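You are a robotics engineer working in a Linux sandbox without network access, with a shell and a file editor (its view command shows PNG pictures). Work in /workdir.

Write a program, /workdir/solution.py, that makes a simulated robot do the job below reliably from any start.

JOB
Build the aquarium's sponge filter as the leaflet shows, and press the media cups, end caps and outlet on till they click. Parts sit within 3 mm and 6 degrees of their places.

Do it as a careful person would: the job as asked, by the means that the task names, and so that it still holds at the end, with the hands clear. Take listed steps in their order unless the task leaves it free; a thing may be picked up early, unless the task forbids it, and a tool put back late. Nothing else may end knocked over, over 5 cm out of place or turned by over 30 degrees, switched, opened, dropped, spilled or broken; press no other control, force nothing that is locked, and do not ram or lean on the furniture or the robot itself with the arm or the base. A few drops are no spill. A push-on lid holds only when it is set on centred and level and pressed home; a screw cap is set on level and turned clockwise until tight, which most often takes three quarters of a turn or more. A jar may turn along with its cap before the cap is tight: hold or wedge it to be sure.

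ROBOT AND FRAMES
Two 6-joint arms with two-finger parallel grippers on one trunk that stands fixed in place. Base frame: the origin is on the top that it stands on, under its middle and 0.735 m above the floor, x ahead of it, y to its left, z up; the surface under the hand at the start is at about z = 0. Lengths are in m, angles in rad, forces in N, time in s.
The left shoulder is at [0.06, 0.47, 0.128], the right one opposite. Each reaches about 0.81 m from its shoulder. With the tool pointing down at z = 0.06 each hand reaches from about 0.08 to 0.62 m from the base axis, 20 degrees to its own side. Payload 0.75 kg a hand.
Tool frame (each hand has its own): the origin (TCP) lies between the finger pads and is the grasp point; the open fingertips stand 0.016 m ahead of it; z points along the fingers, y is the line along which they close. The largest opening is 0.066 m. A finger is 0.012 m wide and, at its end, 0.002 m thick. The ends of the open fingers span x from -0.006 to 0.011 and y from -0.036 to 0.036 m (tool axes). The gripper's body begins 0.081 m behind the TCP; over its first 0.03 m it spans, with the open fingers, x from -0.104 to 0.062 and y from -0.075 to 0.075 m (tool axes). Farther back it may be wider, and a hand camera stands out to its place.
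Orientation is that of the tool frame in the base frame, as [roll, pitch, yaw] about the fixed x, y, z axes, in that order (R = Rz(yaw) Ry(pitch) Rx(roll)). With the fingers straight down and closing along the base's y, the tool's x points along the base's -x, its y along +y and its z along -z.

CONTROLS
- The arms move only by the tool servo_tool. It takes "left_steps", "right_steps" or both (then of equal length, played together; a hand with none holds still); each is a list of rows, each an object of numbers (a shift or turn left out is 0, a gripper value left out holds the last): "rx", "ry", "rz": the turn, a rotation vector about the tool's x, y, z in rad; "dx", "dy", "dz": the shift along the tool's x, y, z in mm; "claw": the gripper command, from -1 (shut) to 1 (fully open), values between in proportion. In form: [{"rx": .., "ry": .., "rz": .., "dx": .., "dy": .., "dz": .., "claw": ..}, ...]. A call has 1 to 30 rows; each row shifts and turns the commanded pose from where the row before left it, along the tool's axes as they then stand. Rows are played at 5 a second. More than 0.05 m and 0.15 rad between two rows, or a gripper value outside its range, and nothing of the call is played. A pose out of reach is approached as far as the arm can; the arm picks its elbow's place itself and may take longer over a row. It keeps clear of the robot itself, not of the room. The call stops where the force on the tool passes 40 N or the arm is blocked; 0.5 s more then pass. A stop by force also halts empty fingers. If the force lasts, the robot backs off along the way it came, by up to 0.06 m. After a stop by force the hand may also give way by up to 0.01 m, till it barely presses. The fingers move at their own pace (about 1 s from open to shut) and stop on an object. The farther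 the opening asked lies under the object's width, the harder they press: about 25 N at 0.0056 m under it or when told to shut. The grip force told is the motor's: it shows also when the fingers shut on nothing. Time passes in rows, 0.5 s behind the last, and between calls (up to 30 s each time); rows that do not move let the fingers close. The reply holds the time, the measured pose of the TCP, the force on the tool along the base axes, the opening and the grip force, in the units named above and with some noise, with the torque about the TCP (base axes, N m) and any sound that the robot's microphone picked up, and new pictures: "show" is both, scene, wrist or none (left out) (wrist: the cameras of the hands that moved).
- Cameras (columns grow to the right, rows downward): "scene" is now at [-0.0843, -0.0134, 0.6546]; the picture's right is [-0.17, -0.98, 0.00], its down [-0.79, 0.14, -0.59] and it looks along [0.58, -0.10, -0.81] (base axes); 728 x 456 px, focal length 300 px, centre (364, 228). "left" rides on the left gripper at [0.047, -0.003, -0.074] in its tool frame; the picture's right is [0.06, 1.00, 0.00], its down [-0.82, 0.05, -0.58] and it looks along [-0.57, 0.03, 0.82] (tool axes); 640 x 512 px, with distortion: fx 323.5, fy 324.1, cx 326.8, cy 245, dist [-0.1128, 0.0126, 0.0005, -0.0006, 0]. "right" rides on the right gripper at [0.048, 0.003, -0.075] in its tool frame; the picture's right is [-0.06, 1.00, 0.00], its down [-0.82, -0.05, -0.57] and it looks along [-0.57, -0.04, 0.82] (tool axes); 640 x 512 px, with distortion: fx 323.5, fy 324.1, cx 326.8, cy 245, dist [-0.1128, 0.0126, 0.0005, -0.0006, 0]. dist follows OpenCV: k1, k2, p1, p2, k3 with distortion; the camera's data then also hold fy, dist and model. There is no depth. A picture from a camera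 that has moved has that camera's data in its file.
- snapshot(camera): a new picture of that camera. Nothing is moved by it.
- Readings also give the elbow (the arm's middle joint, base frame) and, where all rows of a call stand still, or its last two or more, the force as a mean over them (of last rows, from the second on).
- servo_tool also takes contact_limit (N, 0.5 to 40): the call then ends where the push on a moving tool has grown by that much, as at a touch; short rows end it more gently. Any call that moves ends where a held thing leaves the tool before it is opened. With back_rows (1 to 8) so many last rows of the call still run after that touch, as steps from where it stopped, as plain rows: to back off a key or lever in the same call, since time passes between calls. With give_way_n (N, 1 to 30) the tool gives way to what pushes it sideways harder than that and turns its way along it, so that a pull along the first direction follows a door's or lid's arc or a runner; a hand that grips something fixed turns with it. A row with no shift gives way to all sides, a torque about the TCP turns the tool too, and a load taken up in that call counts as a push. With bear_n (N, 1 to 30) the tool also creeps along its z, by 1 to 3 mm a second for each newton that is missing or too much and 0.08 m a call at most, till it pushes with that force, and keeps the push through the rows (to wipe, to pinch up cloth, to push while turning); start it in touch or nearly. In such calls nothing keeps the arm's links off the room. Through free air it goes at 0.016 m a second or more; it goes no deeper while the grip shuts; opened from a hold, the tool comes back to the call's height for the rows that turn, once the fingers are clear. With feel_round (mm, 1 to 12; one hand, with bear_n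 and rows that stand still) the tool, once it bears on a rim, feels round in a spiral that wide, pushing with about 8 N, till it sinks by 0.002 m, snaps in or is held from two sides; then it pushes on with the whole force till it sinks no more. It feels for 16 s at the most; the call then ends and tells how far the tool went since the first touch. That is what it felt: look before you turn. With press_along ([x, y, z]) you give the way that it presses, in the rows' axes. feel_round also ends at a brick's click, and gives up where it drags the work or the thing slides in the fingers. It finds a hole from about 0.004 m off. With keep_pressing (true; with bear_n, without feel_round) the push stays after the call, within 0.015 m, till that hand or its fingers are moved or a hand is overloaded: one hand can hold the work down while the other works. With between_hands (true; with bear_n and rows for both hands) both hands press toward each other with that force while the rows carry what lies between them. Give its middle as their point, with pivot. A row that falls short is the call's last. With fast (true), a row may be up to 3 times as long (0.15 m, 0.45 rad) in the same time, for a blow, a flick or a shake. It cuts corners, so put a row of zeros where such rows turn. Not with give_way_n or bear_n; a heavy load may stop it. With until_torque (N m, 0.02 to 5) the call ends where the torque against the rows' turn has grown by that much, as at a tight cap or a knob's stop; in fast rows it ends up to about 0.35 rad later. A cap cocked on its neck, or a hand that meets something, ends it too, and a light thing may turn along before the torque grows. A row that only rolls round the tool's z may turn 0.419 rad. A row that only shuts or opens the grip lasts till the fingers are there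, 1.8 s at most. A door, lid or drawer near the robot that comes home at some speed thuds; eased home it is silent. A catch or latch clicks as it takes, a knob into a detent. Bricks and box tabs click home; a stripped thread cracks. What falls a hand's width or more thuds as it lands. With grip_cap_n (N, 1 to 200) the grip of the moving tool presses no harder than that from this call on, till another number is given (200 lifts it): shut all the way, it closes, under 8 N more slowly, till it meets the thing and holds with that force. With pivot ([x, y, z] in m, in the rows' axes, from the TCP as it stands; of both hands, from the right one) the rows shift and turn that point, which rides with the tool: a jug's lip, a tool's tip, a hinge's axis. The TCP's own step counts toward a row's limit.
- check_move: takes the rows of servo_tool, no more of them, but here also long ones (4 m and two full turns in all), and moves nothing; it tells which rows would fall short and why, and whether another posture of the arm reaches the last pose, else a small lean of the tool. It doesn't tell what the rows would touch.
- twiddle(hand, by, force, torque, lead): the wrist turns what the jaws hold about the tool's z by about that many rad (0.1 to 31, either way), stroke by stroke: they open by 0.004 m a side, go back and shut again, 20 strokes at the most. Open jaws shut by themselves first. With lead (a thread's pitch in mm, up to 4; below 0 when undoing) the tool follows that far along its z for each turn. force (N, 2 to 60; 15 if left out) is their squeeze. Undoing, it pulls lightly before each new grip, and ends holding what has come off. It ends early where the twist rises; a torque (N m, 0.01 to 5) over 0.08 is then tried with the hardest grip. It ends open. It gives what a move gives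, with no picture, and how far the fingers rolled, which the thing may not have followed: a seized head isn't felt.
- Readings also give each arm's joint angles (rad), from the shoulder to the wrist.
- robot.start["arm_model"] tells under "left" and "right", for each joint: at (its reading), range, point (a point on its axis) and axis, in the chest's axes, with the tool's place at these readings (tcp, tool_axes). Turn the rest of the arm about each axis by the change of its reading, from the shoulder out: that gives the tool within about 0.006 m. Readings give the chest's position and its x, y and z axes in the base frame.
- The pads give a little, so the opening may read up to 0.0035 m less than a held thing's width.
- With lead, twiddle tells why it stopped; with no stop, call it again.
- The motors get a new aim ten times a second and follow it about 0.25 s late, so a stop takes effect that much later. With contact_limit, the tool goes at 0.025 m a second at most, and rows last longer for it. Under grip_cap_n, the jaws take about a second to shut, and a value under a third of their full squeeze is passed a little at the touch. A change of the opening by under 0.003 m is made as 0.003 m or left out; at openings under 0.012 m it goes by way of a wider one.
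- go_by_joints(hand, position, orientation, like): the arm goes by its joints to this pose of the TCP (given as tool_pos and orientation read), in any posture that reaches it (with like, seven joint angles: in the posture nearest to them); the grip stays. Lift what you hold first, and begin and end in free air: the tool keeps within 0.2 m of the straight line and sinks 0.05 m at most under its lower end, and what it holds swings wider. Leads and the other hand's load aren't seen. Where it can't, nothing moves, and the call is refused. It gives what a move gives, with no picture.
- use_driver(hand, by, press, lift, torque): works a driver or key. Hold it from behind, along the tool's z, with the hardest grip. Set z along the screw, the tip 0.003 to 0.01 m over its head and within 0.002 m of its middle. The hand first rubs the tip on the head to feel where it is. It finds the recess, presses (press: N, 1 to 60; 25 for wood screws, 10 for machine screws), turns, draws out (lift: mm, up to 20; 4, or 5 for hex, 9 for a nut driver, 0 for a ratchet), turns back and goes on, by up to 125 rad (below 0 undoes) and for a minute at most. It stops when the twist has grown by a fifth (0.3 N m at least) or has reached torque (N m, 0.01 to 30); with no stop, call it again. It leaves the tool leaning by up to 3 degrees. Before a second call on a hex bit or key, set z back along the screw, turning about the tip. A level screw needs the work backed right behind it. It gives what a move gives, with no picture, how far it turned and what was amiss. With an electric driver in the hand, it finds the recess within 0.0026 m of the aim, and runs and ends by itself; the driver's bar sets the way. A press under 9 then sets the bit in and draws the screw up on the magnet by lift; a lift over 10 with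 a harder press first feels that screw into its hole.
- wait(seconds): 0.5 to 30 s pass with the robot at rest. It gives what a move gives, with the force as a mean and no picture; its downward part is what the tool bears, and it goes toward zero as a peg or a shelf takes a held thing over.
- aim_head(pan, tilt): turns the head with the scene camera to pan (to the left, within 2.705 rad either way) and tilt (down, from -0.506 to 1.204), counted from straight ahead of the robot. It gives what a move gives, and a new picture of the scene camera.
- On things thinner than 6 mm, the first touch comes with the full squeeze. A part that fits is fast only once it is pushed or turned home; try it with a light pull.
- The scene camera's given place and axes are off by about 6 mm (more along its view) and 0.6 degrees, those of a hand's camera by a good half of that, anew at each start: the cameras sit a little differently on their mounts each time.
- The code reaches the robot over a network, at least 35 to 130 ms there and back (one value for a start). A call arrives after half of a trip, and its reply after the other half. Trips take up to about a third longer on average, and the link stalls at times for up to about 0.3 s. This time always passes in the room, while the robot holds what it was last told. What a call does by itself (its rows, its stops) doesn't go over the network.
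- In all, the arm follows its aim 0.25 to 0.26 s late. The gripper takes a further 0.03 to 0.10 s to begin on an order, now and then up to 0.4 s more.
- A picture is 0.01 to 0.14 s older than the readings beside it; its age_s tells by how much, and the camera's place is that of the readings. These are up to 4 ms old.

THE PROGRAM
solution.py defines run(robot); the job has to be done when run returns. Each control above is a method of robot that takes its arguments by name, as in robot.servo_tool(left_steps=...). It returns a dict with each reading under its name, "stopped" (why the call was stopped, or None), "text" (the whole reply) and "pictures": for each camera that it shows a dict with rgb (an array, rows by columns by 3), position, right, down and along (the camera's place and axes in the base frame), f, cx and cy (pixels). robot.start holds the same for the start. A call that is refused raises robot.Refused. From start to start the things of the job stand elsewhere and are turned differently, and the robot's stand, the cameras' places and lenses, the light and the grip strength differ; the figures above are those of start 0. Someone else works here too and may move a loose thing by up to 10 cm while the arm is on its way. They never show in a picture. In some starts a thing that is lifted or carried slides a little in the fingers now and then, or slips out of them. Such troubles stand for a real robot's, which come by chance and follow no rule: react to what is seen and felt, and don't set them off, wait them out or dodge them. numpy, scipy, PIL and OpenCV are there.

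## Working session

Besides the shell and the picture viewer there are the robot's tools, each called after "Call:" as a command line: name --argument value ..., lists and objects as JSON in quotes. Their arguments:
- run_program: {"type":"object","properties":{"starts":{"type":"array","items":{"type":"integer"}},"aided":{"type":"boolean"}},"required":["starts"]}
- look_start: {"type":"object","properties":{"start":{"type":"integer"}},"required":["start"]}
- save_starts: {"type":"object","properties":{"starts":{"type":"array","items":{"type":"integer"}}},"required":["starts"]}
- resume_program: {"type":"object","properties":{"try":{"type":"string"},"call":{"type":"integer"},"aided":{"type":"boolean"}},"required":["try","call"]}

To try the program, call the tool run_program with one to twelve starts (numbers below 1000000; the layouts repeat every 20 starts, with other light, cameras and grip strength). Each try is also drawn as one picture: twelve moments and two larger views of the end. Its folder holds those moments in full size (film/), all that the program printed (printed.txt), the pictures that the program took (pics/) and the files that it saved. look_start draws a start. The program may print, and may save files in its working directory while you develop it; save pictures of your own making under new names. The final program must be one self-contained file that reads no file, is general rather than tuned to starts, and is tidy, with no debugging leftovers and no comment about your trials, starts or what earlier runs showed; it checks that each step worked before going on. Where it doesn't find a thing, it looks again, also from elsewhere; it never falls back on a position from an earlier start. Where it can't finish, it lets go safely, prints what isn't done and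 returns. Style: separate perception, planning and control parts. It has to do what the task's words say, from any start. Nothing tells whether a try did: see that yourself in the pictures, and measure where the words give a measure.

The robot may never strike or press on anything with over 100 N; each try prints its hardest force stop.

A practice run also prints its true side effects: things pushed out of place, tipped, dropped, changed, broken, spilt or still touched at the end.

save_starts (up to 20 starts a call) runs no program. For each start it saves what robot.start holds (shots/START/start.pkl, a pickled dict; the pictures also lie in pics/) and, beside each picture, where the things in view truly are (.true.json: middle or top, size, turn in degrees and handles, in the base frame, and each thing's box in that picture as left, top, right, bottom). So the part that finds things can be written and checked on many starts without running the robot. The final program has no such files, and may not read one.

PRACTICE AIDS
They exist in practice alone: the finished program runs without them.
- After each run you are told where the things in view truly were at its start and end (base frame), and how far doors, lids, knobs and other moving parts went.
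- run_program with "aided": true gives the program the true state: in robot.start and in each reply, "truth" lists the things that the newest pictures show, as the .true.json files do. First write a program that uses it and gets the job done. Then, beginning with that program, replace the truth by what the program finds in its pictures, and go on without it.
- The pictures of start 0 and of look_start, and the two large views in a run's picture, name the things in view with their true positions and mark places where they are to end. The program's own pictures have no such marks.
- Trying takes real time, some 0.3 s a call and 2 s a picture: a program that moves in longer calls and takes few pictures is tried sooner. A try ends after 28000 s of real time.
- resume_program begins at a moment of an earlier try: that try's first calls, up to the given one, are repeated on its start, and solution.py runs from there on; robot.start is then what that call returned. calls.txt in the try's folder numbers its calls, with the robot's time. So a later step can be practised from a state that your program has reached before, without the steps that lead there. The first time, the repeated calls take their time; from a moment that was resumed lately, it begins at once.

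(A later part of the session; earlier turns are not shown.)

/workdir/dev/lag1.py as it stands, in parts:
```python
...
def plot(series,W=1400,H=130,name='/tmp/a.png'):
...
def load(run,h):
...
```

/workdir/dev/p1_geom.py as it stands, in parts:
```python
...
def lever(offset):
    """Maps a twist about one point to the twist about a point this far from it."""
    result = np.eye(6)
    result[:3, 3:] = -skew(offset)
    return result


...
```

View /tmp/a.png

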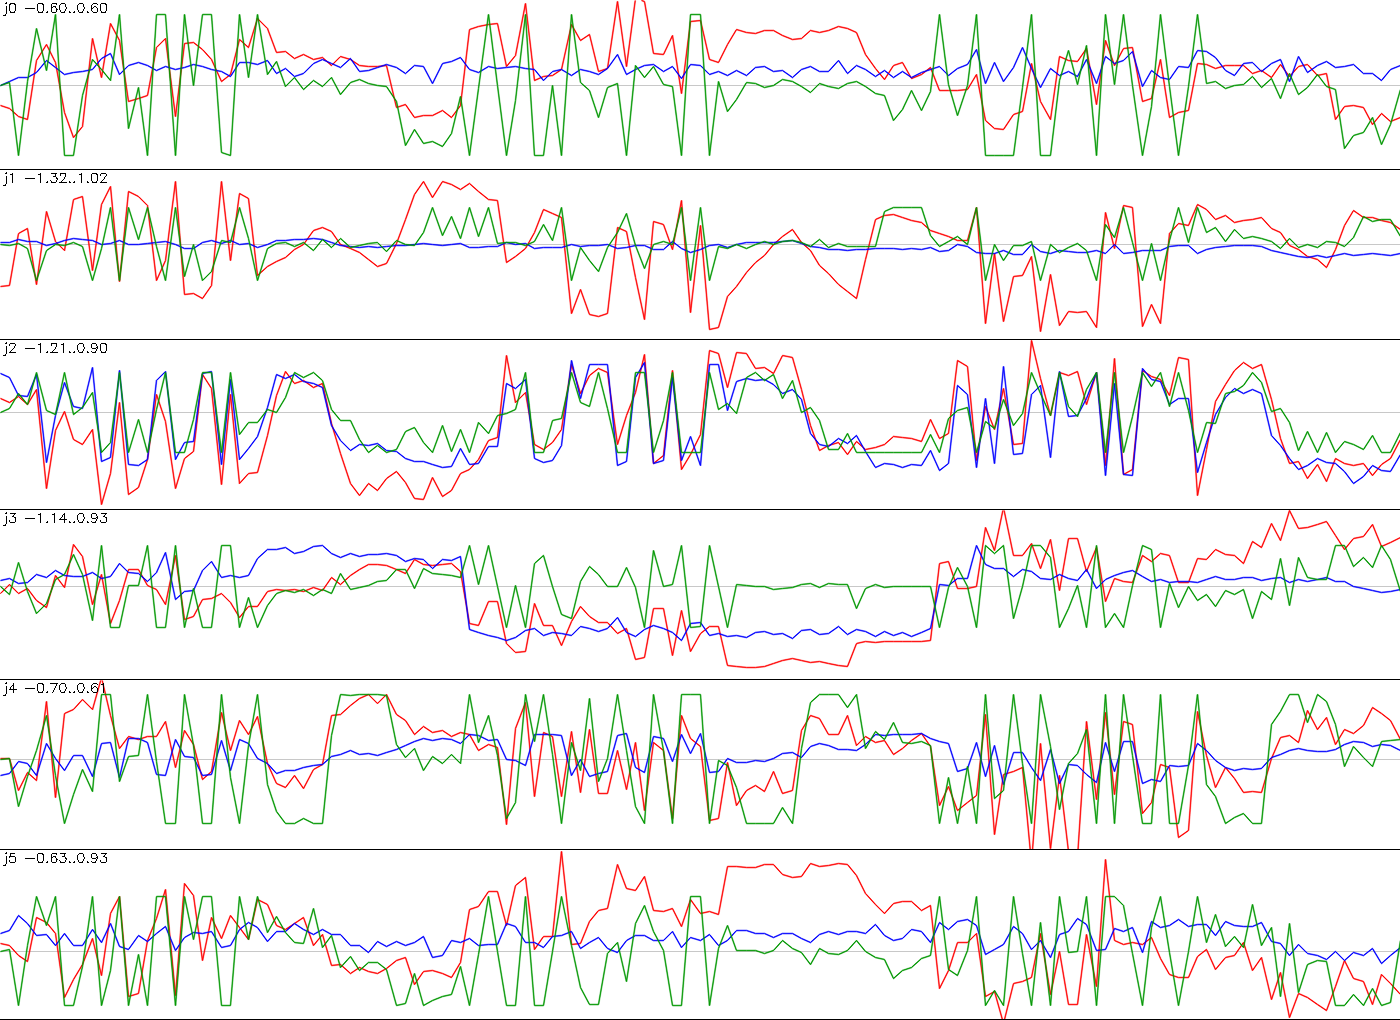

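```bash
cd /workdir; cat > dev/lag2.py <<'E'
exec(open('/workdir/dev/lag1.py').read().split("if __name__")[0])
np.set_printoptions(precision=2,linewidth=200,floatmode='fixed',sign=' ')
D=load(sys.argv[1],sys.argv[2])
for i in range(int(sys.argv[3]),int(sys.argv[4])):
    print(i,D['tag'][i][:4].ljust(4),D['n'][i],'%.1f'%(D['t'][i]-D['t'][i-1]),'dc',np.degrees(D['qc'][i]-D['qc'][i-1]),'dq',np.degrees(D['q'][i]-D['q'][i-1]),'lag',np.degrees(D['qc'][i]-D['q'][i]))
E
OPENBLAS_NUM_THREADS=1 python3 dev/lag2.py 007_start0 left 66 103
```

```text
66 stil 1 0.8 dc [ 0.00 -0.00  0.00  0.00 -0.00  0.00] dq [-0.02 -0.05  0.05 -0.00  0.00 -0.02] lag [ 0.11 -0.95  0.50 -0.44 -0.27  0.39]
67 rnd  4 1.4 dc [ 0.49  1.34 -2.34 -0.14  0.96  0.49] dq [ 0.01  0.17 -1.44 -0.00  0.63  0.08] lag [ 0.59  0.22 -0.40 -0.58  0.06  0.80]
68 rnd  4 1.4 dc [-1.09  0.38 -0.17  0.30 -0.24 -0.49] dq [-0.63  0.43 -0.53  0.23  0.06 -0.27] lag [ 0.13  0.17 -0.03 -0.51 -0.24  0.58]
69 rnd  2 1.1 dc [ 0.63 -0.65  1.20 -0.40 -0.00  0.23] dq [ 0.14 -0.02  0.91 -0.02 -0.37  0.25] lag [ 0.62 -0.46  0.25 -0.89  0.13  0.55]
70 rnd  4 1.3 dc [ 0.02 -0.91  3.34 -0.62 -4.88  0.55] dq [ 0.05 -0.33  2.87 -0.64 -4.35  0.42] lag [ 0.59 -1.04  0.73 -0.87 -0.40  0.69]
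71 rnd  2 1.0 dc [-0.23  1.34 -6.39  1.03  7.52 -0.13] dq [ 0.13 -0.01 -5.02  0.44  6.99  0.18] lag [ 0.22  0.31 -0.64 -0.27  0.13  0.37]
72 stil 1 0.8 dc [ 0.00  0.00 -0.00 -0.00  0.00  0.00] dq [ 0.00  0.03 -0.10 -0.00  0.07  0.00] lag [ 0.22  0.28 -0.54 -0.27  0.06  0.37]
73 rnd  2 1.0 dc [ 0.12 -0.36  8.06 -0.56 -8.07 -2.35] dq [-0.01 -0.01  7.00  0.01 -7.55 -2.38] lag [ 0.35 -0.07  0.53 -0.85 -0.46  0.39]
74 rnd  4 1.4 dc [-1.04  2.74 -5.67  1.88  4.70 -1.42] dq [-0.63  2.06 -4.44  1.33  3.90 -1.25] lag [-0.06  0.61 -0.70 -0.29  0.33  0.23]
75 rnd  2 1.0 dc [ 3.22 -2.17 -1.68 -2.99  2.05  5.70] dq [ 2.71 -0.61 -1.86 -2.48  2.22  5.46] lag [ 0.45 -0.95 -0.52 -0.80  0.16  0.47]
76 rnd  4 1.3 dc [ 1.05  2.20 -2.76 -0.26  3.02  2.38] dq [ 1.05  0.99 -3.01 -0.49  3.09  2.51] lag [ 0.45  0.26 -0.27 -0.58  0.09  0.34]
77 rnd  4 1.4 dc [-2.74 -4.54  6.15  2.17 -4.71 -4.94] dq [-2.47 -3.11  5.11  2.09 -4.15 -4.96] lag [ 0.18 -1.18  0.77 -0.49 -0.47  0.37]
78 stil 1 1.0 dc [ 0.00 -0.00  0.00  0.00 -0.00  0.00] dq [ 0.02 -0.03  0.04  0.00 -0.01  0.02] lag [ 0.16 -1.15  0.73 -0.49 -0.46  0.34]
79 rnd  4 1.4 dc [-0.06  0.37 -0.31 -1.13  0.38  0.68] dq [-0.19 -0.06  0.11 -0.66 -0.05  0.24] lag [ 0.29 -0.72  0.31 -0.96 -0.03  0.78]
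80 line 1 0.8 dc [-0.00  0.13  0.42 -0.00 -0.55  0.01] dq [-0.10 -0.00 -0.02  0.01 -0.22  0.01] lag [ 0.39 -0.59  0.75 -0.98 -0.36  0.78]
81 line 1 0.8 dc [-0.00  0.13  0.42 -0.00 -0.55  0.01] dq [ 0.02 -0.06  0.43  0.00 -0.66  0.01] lag [ 0.37 -0.39  0.73 -0.99 -0.24  0.77]
82 line 1 0.8 dc [-0.00  0.14  0.41 -0.00 -0.55  0.01] dq [ 0.01  0.00  0.59  0.00 -0.59  0.01] lag [ 0.36 -0.26  0.55 -0.99 -0.20  0.77]
83 line 1 0.8 dc [-0.00  0.14  0.41 -0.00 -0.55  0.01] dq [-0.02  0.04  0.40 -0.01 -0.50 -0.02] lag [ 0.38 -0.16  0.56 -0.98 -0.25  0.80]
84 line 1 0.8 dc [-0.00  0.15  0.40 -0.00 -0.55  0.01] dq [-0.00 -0.00  0.48 -0.04 -0.70  0.00] lag [ 0.38 -0.01  0.48 -0.94 -0.10  0.80]
85 line 1 0.7 dc [-0.00  0.15  0.39 -0.00 -0.55  0.01] dq [ 0.04  0.03  0.17 -0.03 -0.38  0.10] lag [ 0.35  0.11  0.71 -0.91 -0.27  0.70]
86 line 1 0.8 dc [-0.00  0.16  0.39 -0.00 -0.55  0.01] dq [ 0.03  0.06  0.40 -0.02 -0.57  0.03] lag [ 0.32  0.21  0.69 -0.89 -0.24  0.68]
87 line 1 0.8 dc [ 0.00 -0.16 -0.39  0.00  0.55 -0.01] dq [-0.01  0.02  0.01  0.02  0.08 -0.01] lag [ 0.33  0.03  0.29 -0.91  0.22  0.69]
88 line 1 0.8 dc [ 0.00 -0.15 -0.39  0.00  0.55 -0.01] dq [-0.06 -0.03  0.06  0.03  0.43 -0.12] lag [ 0.39 -0.09 -0.16 -0.94  0.33  0.80]
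89 line 1 0.8 dc [ 0.00 -0.15 -0.40  0.00  0.55 -0.01] dq [ 0.01  0.06 -0.10 -0.02  0.57  0.02] lag [ 0.37 -0.30 -0.46 -0.92  0.32  0.77]
90 line 1 0.8 dc [ 0.00 -0.14 -0.41  0.00  0.55 -0.01] dq [-0.01 -0.04 -0.46  0.03  0.67 -0.02] lag [ 0.38 -0.40 -0.41 -0.95  0.19  0.78]
91 line 1 0.8 dc [ 0.00 -0.14 -0.41  0.00  0.55 -0.01] dq [-0.03  0.02 -0.46  0.02  0.55 -0.03] lag [ 0.41 -0.55 -0.37 -0.96  0.19  0.81]
92 line 1 0.7 dc [ 0.00 -0.13 -0.42  0.00  0.55 -0.01] dq [ 0.01 -0.03 -0.26  0.02  0.40  0.01] lag [ 0.40 -0.66 -0.52 -0.98  0.34  0.79]
93 line 1 0.8 dc [ 0.00 -0.13 -0.42  0.00  0.55 -0.01] dq [ 0.03 -0.03 -0.58 -0.28  0.79  0.09] lag [ 0.37 -0.75 -0.36 -0.70  0.10  0.69]
94 line 1 0.8 dc [-0.16  0.51 -0.67  0.00  0.16 -0.16] dq [-0.01 -0.03 -0.57 -0.03  0.08 -0.00] lag [ 0.22 -0.21 -0.46 -0.67  0.17  0.53]
95 line 1 0.8 dc [-0.16  0.51 -0.68  0.00  0.16 -0.16] dq [-0.06 -0.03 -0.71  0.02  0.21 -0.06] lag [ 0.12  0.34 -0.43 -0.69  0.13  0.43]
96 line 1 0.8 dc [-0.16  0.52 -0.68  0.00  0.17 -0.16] dq [-0.08  0.45 -0.71 -0.02  0.15 -0.07] lag [ 0.04  0.40 -0.40 -0.67  0.14  0.34]
97 line 1 0.9 dc [-0.15  0.52 -0.69  0.00  0.17 -0.16] dq [-0.25  0.51 -0.79  0.00  0.28 -0.25] lag [ 0.13  0.41 -0.30 -0.67  0.03  0.44]
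98 line 1 0.8 dc [-0.15  0.52 -0.70  0.00  0.18 -0.15] dq [-0.18  0.56 -0.69  0.00  0.13 -0.18] lag [ 0.16  0.37 -0.31 -0.67  0.08  0.46]
99 line 1 0.8 dc [-0.15  0.52 -0.70  0.00  0.18 -0.15] dq [-0.04  0.57 -0.69  0.00  0.12 -0.15] lag [ 0.04  0.32 -0.32 -0.67  0.14  0.46]
100 line 1 0.7 dc [-0.15  0.52 -0.71  0.00  0.19 -0.15] dq [-0.18  0.54 -0.67  0.00  0.13 -0.07] lag [ 0.08  0.31 -0.36 -0.67  0.20  0.37]
101 wait 0 5.6 dc [ 0.00  0.00 -0.00 -0.00  0.00  0.00] dq [-0.04  0.12 -0.27 -0.01  0.10 -0.04] lag [ 0.12  0.19 -0.09 -0.66  0.09  0.42]
102 big  9 2.4 dc [ 40.63  -0.08  -3.41  -9.44 -35.48   5.39] dq [ 40.78  -0.03  -3.17 -10.38 -35.03   6.15] lag [-0.04  0.14 -0.32  0.28 -0.36 -0.34]
```

```bash
cd /workdir; cat > dev/lag3.py <<'E'
exec(open('/workdir/dev/lag1.py').read().split("if __name__")[0])
np.set_printoptions(precision=2,linewidth=200,floatmode='fixed',sign=' ')
S=[]
for run in ('007_start0','007_start5','007_start7'):
  for h in ('left','right'):
    D=load(run,h); lag=np.degrees(D['qc']-D['q']); dq=np.degrees(np.diff(D['q'],axis=0,prepend=D['q'][:1]))
    rows=[];b=[];idx=[]
    for i in range(len(lag)):
        M=np.degrees(np.linalg.inv(D['J'][i])@lever(D['T'][i][:3,3]-[0.33,0.12*(1 if h=='left' else -1),0.23]))*np.r_[[MM]*3,[DEG]*3]
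        for j in range(6):
            if abs(dq[i,j])>0.25 and D['tag'][i]!='wait':
                e=np.eye(6)[j]; rows.append(np.r_[-M[j],e*np.sign(dq[i,j]),(e*D['G'][i,j])[1:5],(e*np.sign(dq[i,j])*(abs(D['G'][i,j])-abs(D['G'][:,j]).mean()))[1:3]]); b.append(lag[i,j]); idx.append((i,j))
    A=np.array(rows);b=np.array(b);idx=np.array(idx); c=np.linalg.solve(A.T@A+np.eye(A.shape[1])*0.003,A.T@b); r=b-A@c
    print(run,h,'E',c[:6],'h',c[6:12],'g',c[12:16],'hg',c[16:]); print('    res',np.array([r[idx[:,1]==j].std() for j in range(6)]),'G',D['G'].mean(0))
    if run=='007_start0' and h=='left':
        for j in range(6): m=idx[:,1]==j; S.append((f'j{j}',[r[m],np.clip(dq[idx[m,0],j],-3,3)/15]))
plot(S)
E
OPENBLAS_NUM_THREADS=1 python3 dev/lag3.py
```

```text
007_start0 left E [ 1.37  0.23 11.81 -1.16 -1.32 -0.01] h [ 0.20  0.72  0.56  0.17  0.22  0.18] g [-0.20 -0.20 -3.42 -0.09] hg [ 0.09  0.20]
    res [ 0.10  0.14  0.17  0.19  0.18  0.22] G [ 0.00  5.53  3.87  0.07  0.25  0.00]
007_start0 right E [-1.71 -0.21  8.70  0.99 -0.64 -0.08] h [ 0.18  0.60  0.47  0.19  0.27  0.17] g [-0.19 -0.11  0.41 -0.24] hg [ 0.09  0.21]
    res [ 0.20  0.23  0.24  0.21  0.21  0.34] G [ 0.00  4.45  3.90  0.11  0.29  0.00]
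007_start5 left E [ 2.19 -1.55  7.77 -0.99 -0.77  0.14] h [ 0.10  0.64  0.39  0.09  0.21  0.16] g [-0.10 -0.21 -1.06 -0.56] hg [ 0.04 -0.07]
    res [ 0.16  0.19  0.27  0.20  0.19  0.22] G [ 0.00  5.54  3.87  0.07  0.25  0.00]
007_start5 right E [-0.62 -0.10  9.29  0.86 -0.71 -0.04] h [ 0.17  0.55  0.42  0.19  0.24  0.18] g [-0.17 -0.18 -0.09  0.60] hg [ 0.09  0.03]
    res [ 0.21  0.18  0.20  0.21  0.23  0.29] G [ 0.00  4.46  3.90  0.11  0.29  0.00]
007_start7 left E [ 0.35 -0.08  6.52 -0.77 -0.54 -0.04] h [ 0.11  0.60  0.52  0.12  0.22  0.11] g [-0.13 -0.09  0.48 -0.19] hg [-0.04  0.00]
    res [ 0.10  0.27  0.21  0.18  0.23  0.26] G [ 0.00  5.54  3.87  0.07  0.25  0.00]
007_start7 right E [-1.50 -0.29  8.77  0.96 -0.61 -0.10] h [ 0.18  0.63  0.47  0.20  0.21  0.18] g [-0.20 -0.13  0.18  0.22] hg [ 0.10  0.22]
    res [ 0.16  0.20  0.20  0.20  0.19  0.30] G [ 0.00  4.46  3.90  0.11  0.29  0.00]
```

View /tmp/a.png

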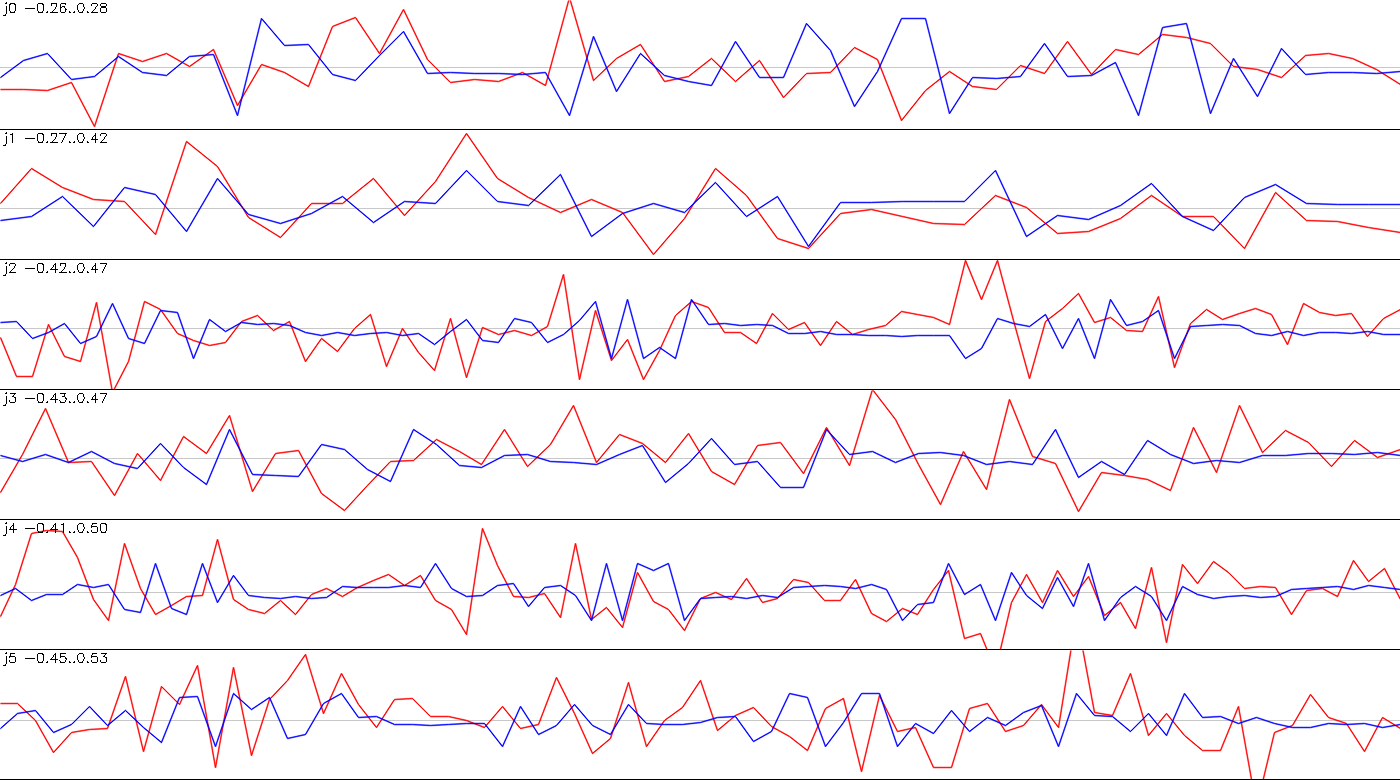

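```bash
cd /workdir; df -h /workdir /tmp | cat; ls runs/006_start0 runs/006_start0/pics | head -30; cat runs/006_start0/pics/$(ls runs/006_start0/pics | grep json | head -1); echo; head -5 runs/007_start0/calls.txt | cut -c1-300
python3 - <<'E'
import pickle,numpy as np
for i in (0,1,5,9,13):
    s=pickle.load(open(f'/workdir/shots/{i}/start.pkl','rb'))
    m=s['arm_model']['right'];p=np.array(m['point'])
    print(s['chest position'],s['chest axes'],p[1],np.linalg.norm(p[3]-p[1]),np.linalg.norm(p[5]-p[3]),np.linalg.norm(p[5]-m['tcp']),s['head pan, tilt'],s['pictures']['scene']['position'],s['pictures']['scene']['f'])
print({k:v for k,v in s['pictures']['left'].items() if k!='rgb'})
L=pickle.load(open('/workdir/runs/007_start0/log.pkl','rb')); print(L[5][1]); print(L[-1][1]['text'][:400])
E
```

```text
Filesystem      Size  Used Avail Use% Mounted on
/dev/vda        252G  2.1G   80G   3% /
/dev/vda        252G  2.1G   80G   3% /
runs/006_start0:
calls.txt
film
film.png
log.pkl
pics
printed.txt
say.txt
solution.py

runs/006_start0/pics:
000_left.json
000_left.png
000_right.json
000_right.png
000_scene.json
000_scene.png
005_right.json
005_right.png
006_right.json
006_right.png
007_right.json
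007_right.png
009_right.json
009_right.png
010_right.json
010_right.png
011_right.json
011_right.png
016_left.json
{"position": [0.2886, 0.1026, 0.2993], "right": [-0.0547, 0.9984, 0.0144], "down": [0.823, 0.0369, 0.5669], "along": [0.5655, 0.0429, -0.8237], "f": 323.5, "cx": 326.8, "cy": 245.0, "fy": 324.1, "dist": [-0.1128, 0.0126, 0.0005, -0.0006, 0], "model": "radial", "age_s": 0.017}
1 2.3 s servo_tool
2 3.5 s servo_tool
3 4.9 s servo_tool
4 5.6 s servo_tool
5 7.0 s servo_tool
[-0.0002, 0.0001, 0.128] [[1.0, 0.0, 0.0], [0.0, 1.0, 0.0], [0.0, 0.0, 1.0]] [ 0.06 -0.47  0.  ] 0.30585954292779555 0.29998133275255645 0.1998250234580244 [-0.175, 0.937] [-0.0843 -0.0134  0.6546] 300.0
[-0.0001, 0.0001, 0.128] [[1.0, 0.0004, 0.0], [-0.0004, 1.0, 0.0], [0.0, 0.0, 1.0]] [ 0.06 -0.47  0.  ] 0.3058922359263144 0.3000133663689003 0.19982046942192888 [-0.005, 0.754] [-7.300e-02 -5.000e-04  6.697e-01] 324.2
[0.0001, 0.0001, 0.128] [[1.0, 0.0, 0.0], [0.0, 1.0, 0.0], [0.0, 0.0, 1.0]] [ 0.06 -0.47  0.  ] 0.30582663389574166 0.30007627363722045 0.19982534874234548 [0.012, 0.976] [-0.0856  0.0009  0.6516] 349.4
[-0.0, 0.0, 0.128] [[1.0, 0.0, 0.0], [0.0, 1.0, 0.0], [0.0, 0.0, 1.0]] [ 0.06 -0.47  0.  ] 0.30584069382605056 0.300057761106091 0.19971812636813915 [0.007, 0.82] [-7.64e-02  6.00e-04  6.64e-01] 349.5
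[-0.0002, -0.0001, 0.1281] [[1.0, 0.0, 0.0], [0.0, 1.0, 0.0], [0.0, 0.0, 1.0]] [ 0.06 -0.47  0.  ] 0.30589065039651014 0.2999692150871486 0.19973036824679416 [0.131, 1.014] [-0.0887  0.0094  0.6489] 366.9
{'position': array([0.2654, 0.1605, 0.3308]), 'right': array([-0.0546,  0.9985,  0.0118]), 'down': array([0.8226, 0.0383, 0.5673]), 'along': array([ 0.566 ,  0.0406, -0.8234]), 'f': 323.5, 'cx': 326.8, 'cy': 245.0, 'fy': 324.1, 'dist': array([-0.1128,  0.0126,  0.0005, -0.0006,  0.    ]), 'model': 'radial', 'age_s': 0.108}
{'stopped': None, 'text': "time_s: 7.0\nleft_tool_pos: [0.3289, 0.1725, 0.1978]\nleft_orientation: [3.138, 0.349, 2.613]\nleft_ft_force: [7.3, -8.6, 2.3]\nleft_wrist_torque: [0.1, 0.24, 0.01]\nleft_width: 0.0659\nleft_grip_force: 0.0\nleft_joint angles: [0.899, -0.065, 0.0, 1.787, -0.143, 1.096, 0.415]\nleft_elbow: [0.085, 0.4381, 0.431]\nright_tool_pos: [0.3622, -0.2011, 0.2746]\nright_orientation: [-3.131, 0.627, -2.281]\nright_ft_force: [6.6, 5.1, 4.6]\nright_wrist_torque: [-0.11, 0.26, 0.04]\nright_width: 0.0659\nright_grip_force: 0.0\nright_joint angles: [0.681, -0.234, 0.0, 1.796, 0.115, 0.963, -0.211]\nright_elbow: [0.0509, -0.477, 0.434]\nleft joints allow a turn about the tool's z of: [3.491, -2.618]\nright joints allow a turn about the tool's z of: [3.142, -2.793]\nchest position: [-0.0002, 0.0001, 0.128]\nchest axes: [[1.0, 0.0, 0.0], [0.0, 1.0, 0.0], [0.0, 0.0, 1.0]]\nhead pan, tilt: [-0.175, 0.937]", 'time_s': 7.0, 'left_tool_pos': [0.3289, 0.1725, 0.1978], 'left_orientation': [3.138, 0.349, 2.613], 'left_ft_force': [7.3, -8.6, 2.3], 'left_wrist_torque': [0.1, 0.24, 0.01], 'left_width': 0.0659, 'left_grip_force': 0.0, 'left_joint angles': [0.899, -0.065, 0.0, 1.787, -0.143, 1.096, 0.415], 'left_elbow': [0.085, 0.4381, 0.431], 'right_tool_pos':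 [0.3622, -0.2011, 0.2746], 'right_orientation': [-3.131, 0.627, -2.281], 'right_ft_force': [6.6, 5.1, 4.6], 'right_wrist_torque': [-0.11, 0.26, 0.04], 'right_width': 0.0659, 'right_grip_force': 0.0, 'right_joint angles': [0.681, -0.234, 0.0, 1.796, 0.115, 0.963, -0.211], 'right_elbow': [0.0509, -0.477, 0.434], "left joints allow a turn about the tool's z of": [3.491, -2.618], "right joints allow a turn about the tool's z of": [3.142, -2.793], 'chest position': [-0.0002, 0.0001, 0.128], 'chest axes': [[1.0, 0.0, 0.0], [0.0, 1.0, 0.0], [0.0, 0.0, 1.0]], 'head pan, tilt': [-0.175, 0.937], 'pictures': {}}
time_s: 171.1
left_tool_pos: [0.3735, 0.0021, 0.2201]
left_orientation: [-3.115, 0.747, 2.302]
left_ft_force: [-4.4, 7.1, -2.4]
left_mean force: [-4.89, 7.08, -2.65]
left_wrist_torque: [-0.08, -0.14, 0.01]
left_width: 0.0659
left_grip_force: 0.1
left_joint angles: [1.014, 0.246, 0.0, 1.452, -0.141, 0.707, 0.236]
left_elbow: [0.1288, 0.3589, 0.405]
right_tool_pos: [0.327, -0.3365, 0.1456]
right_ori
```

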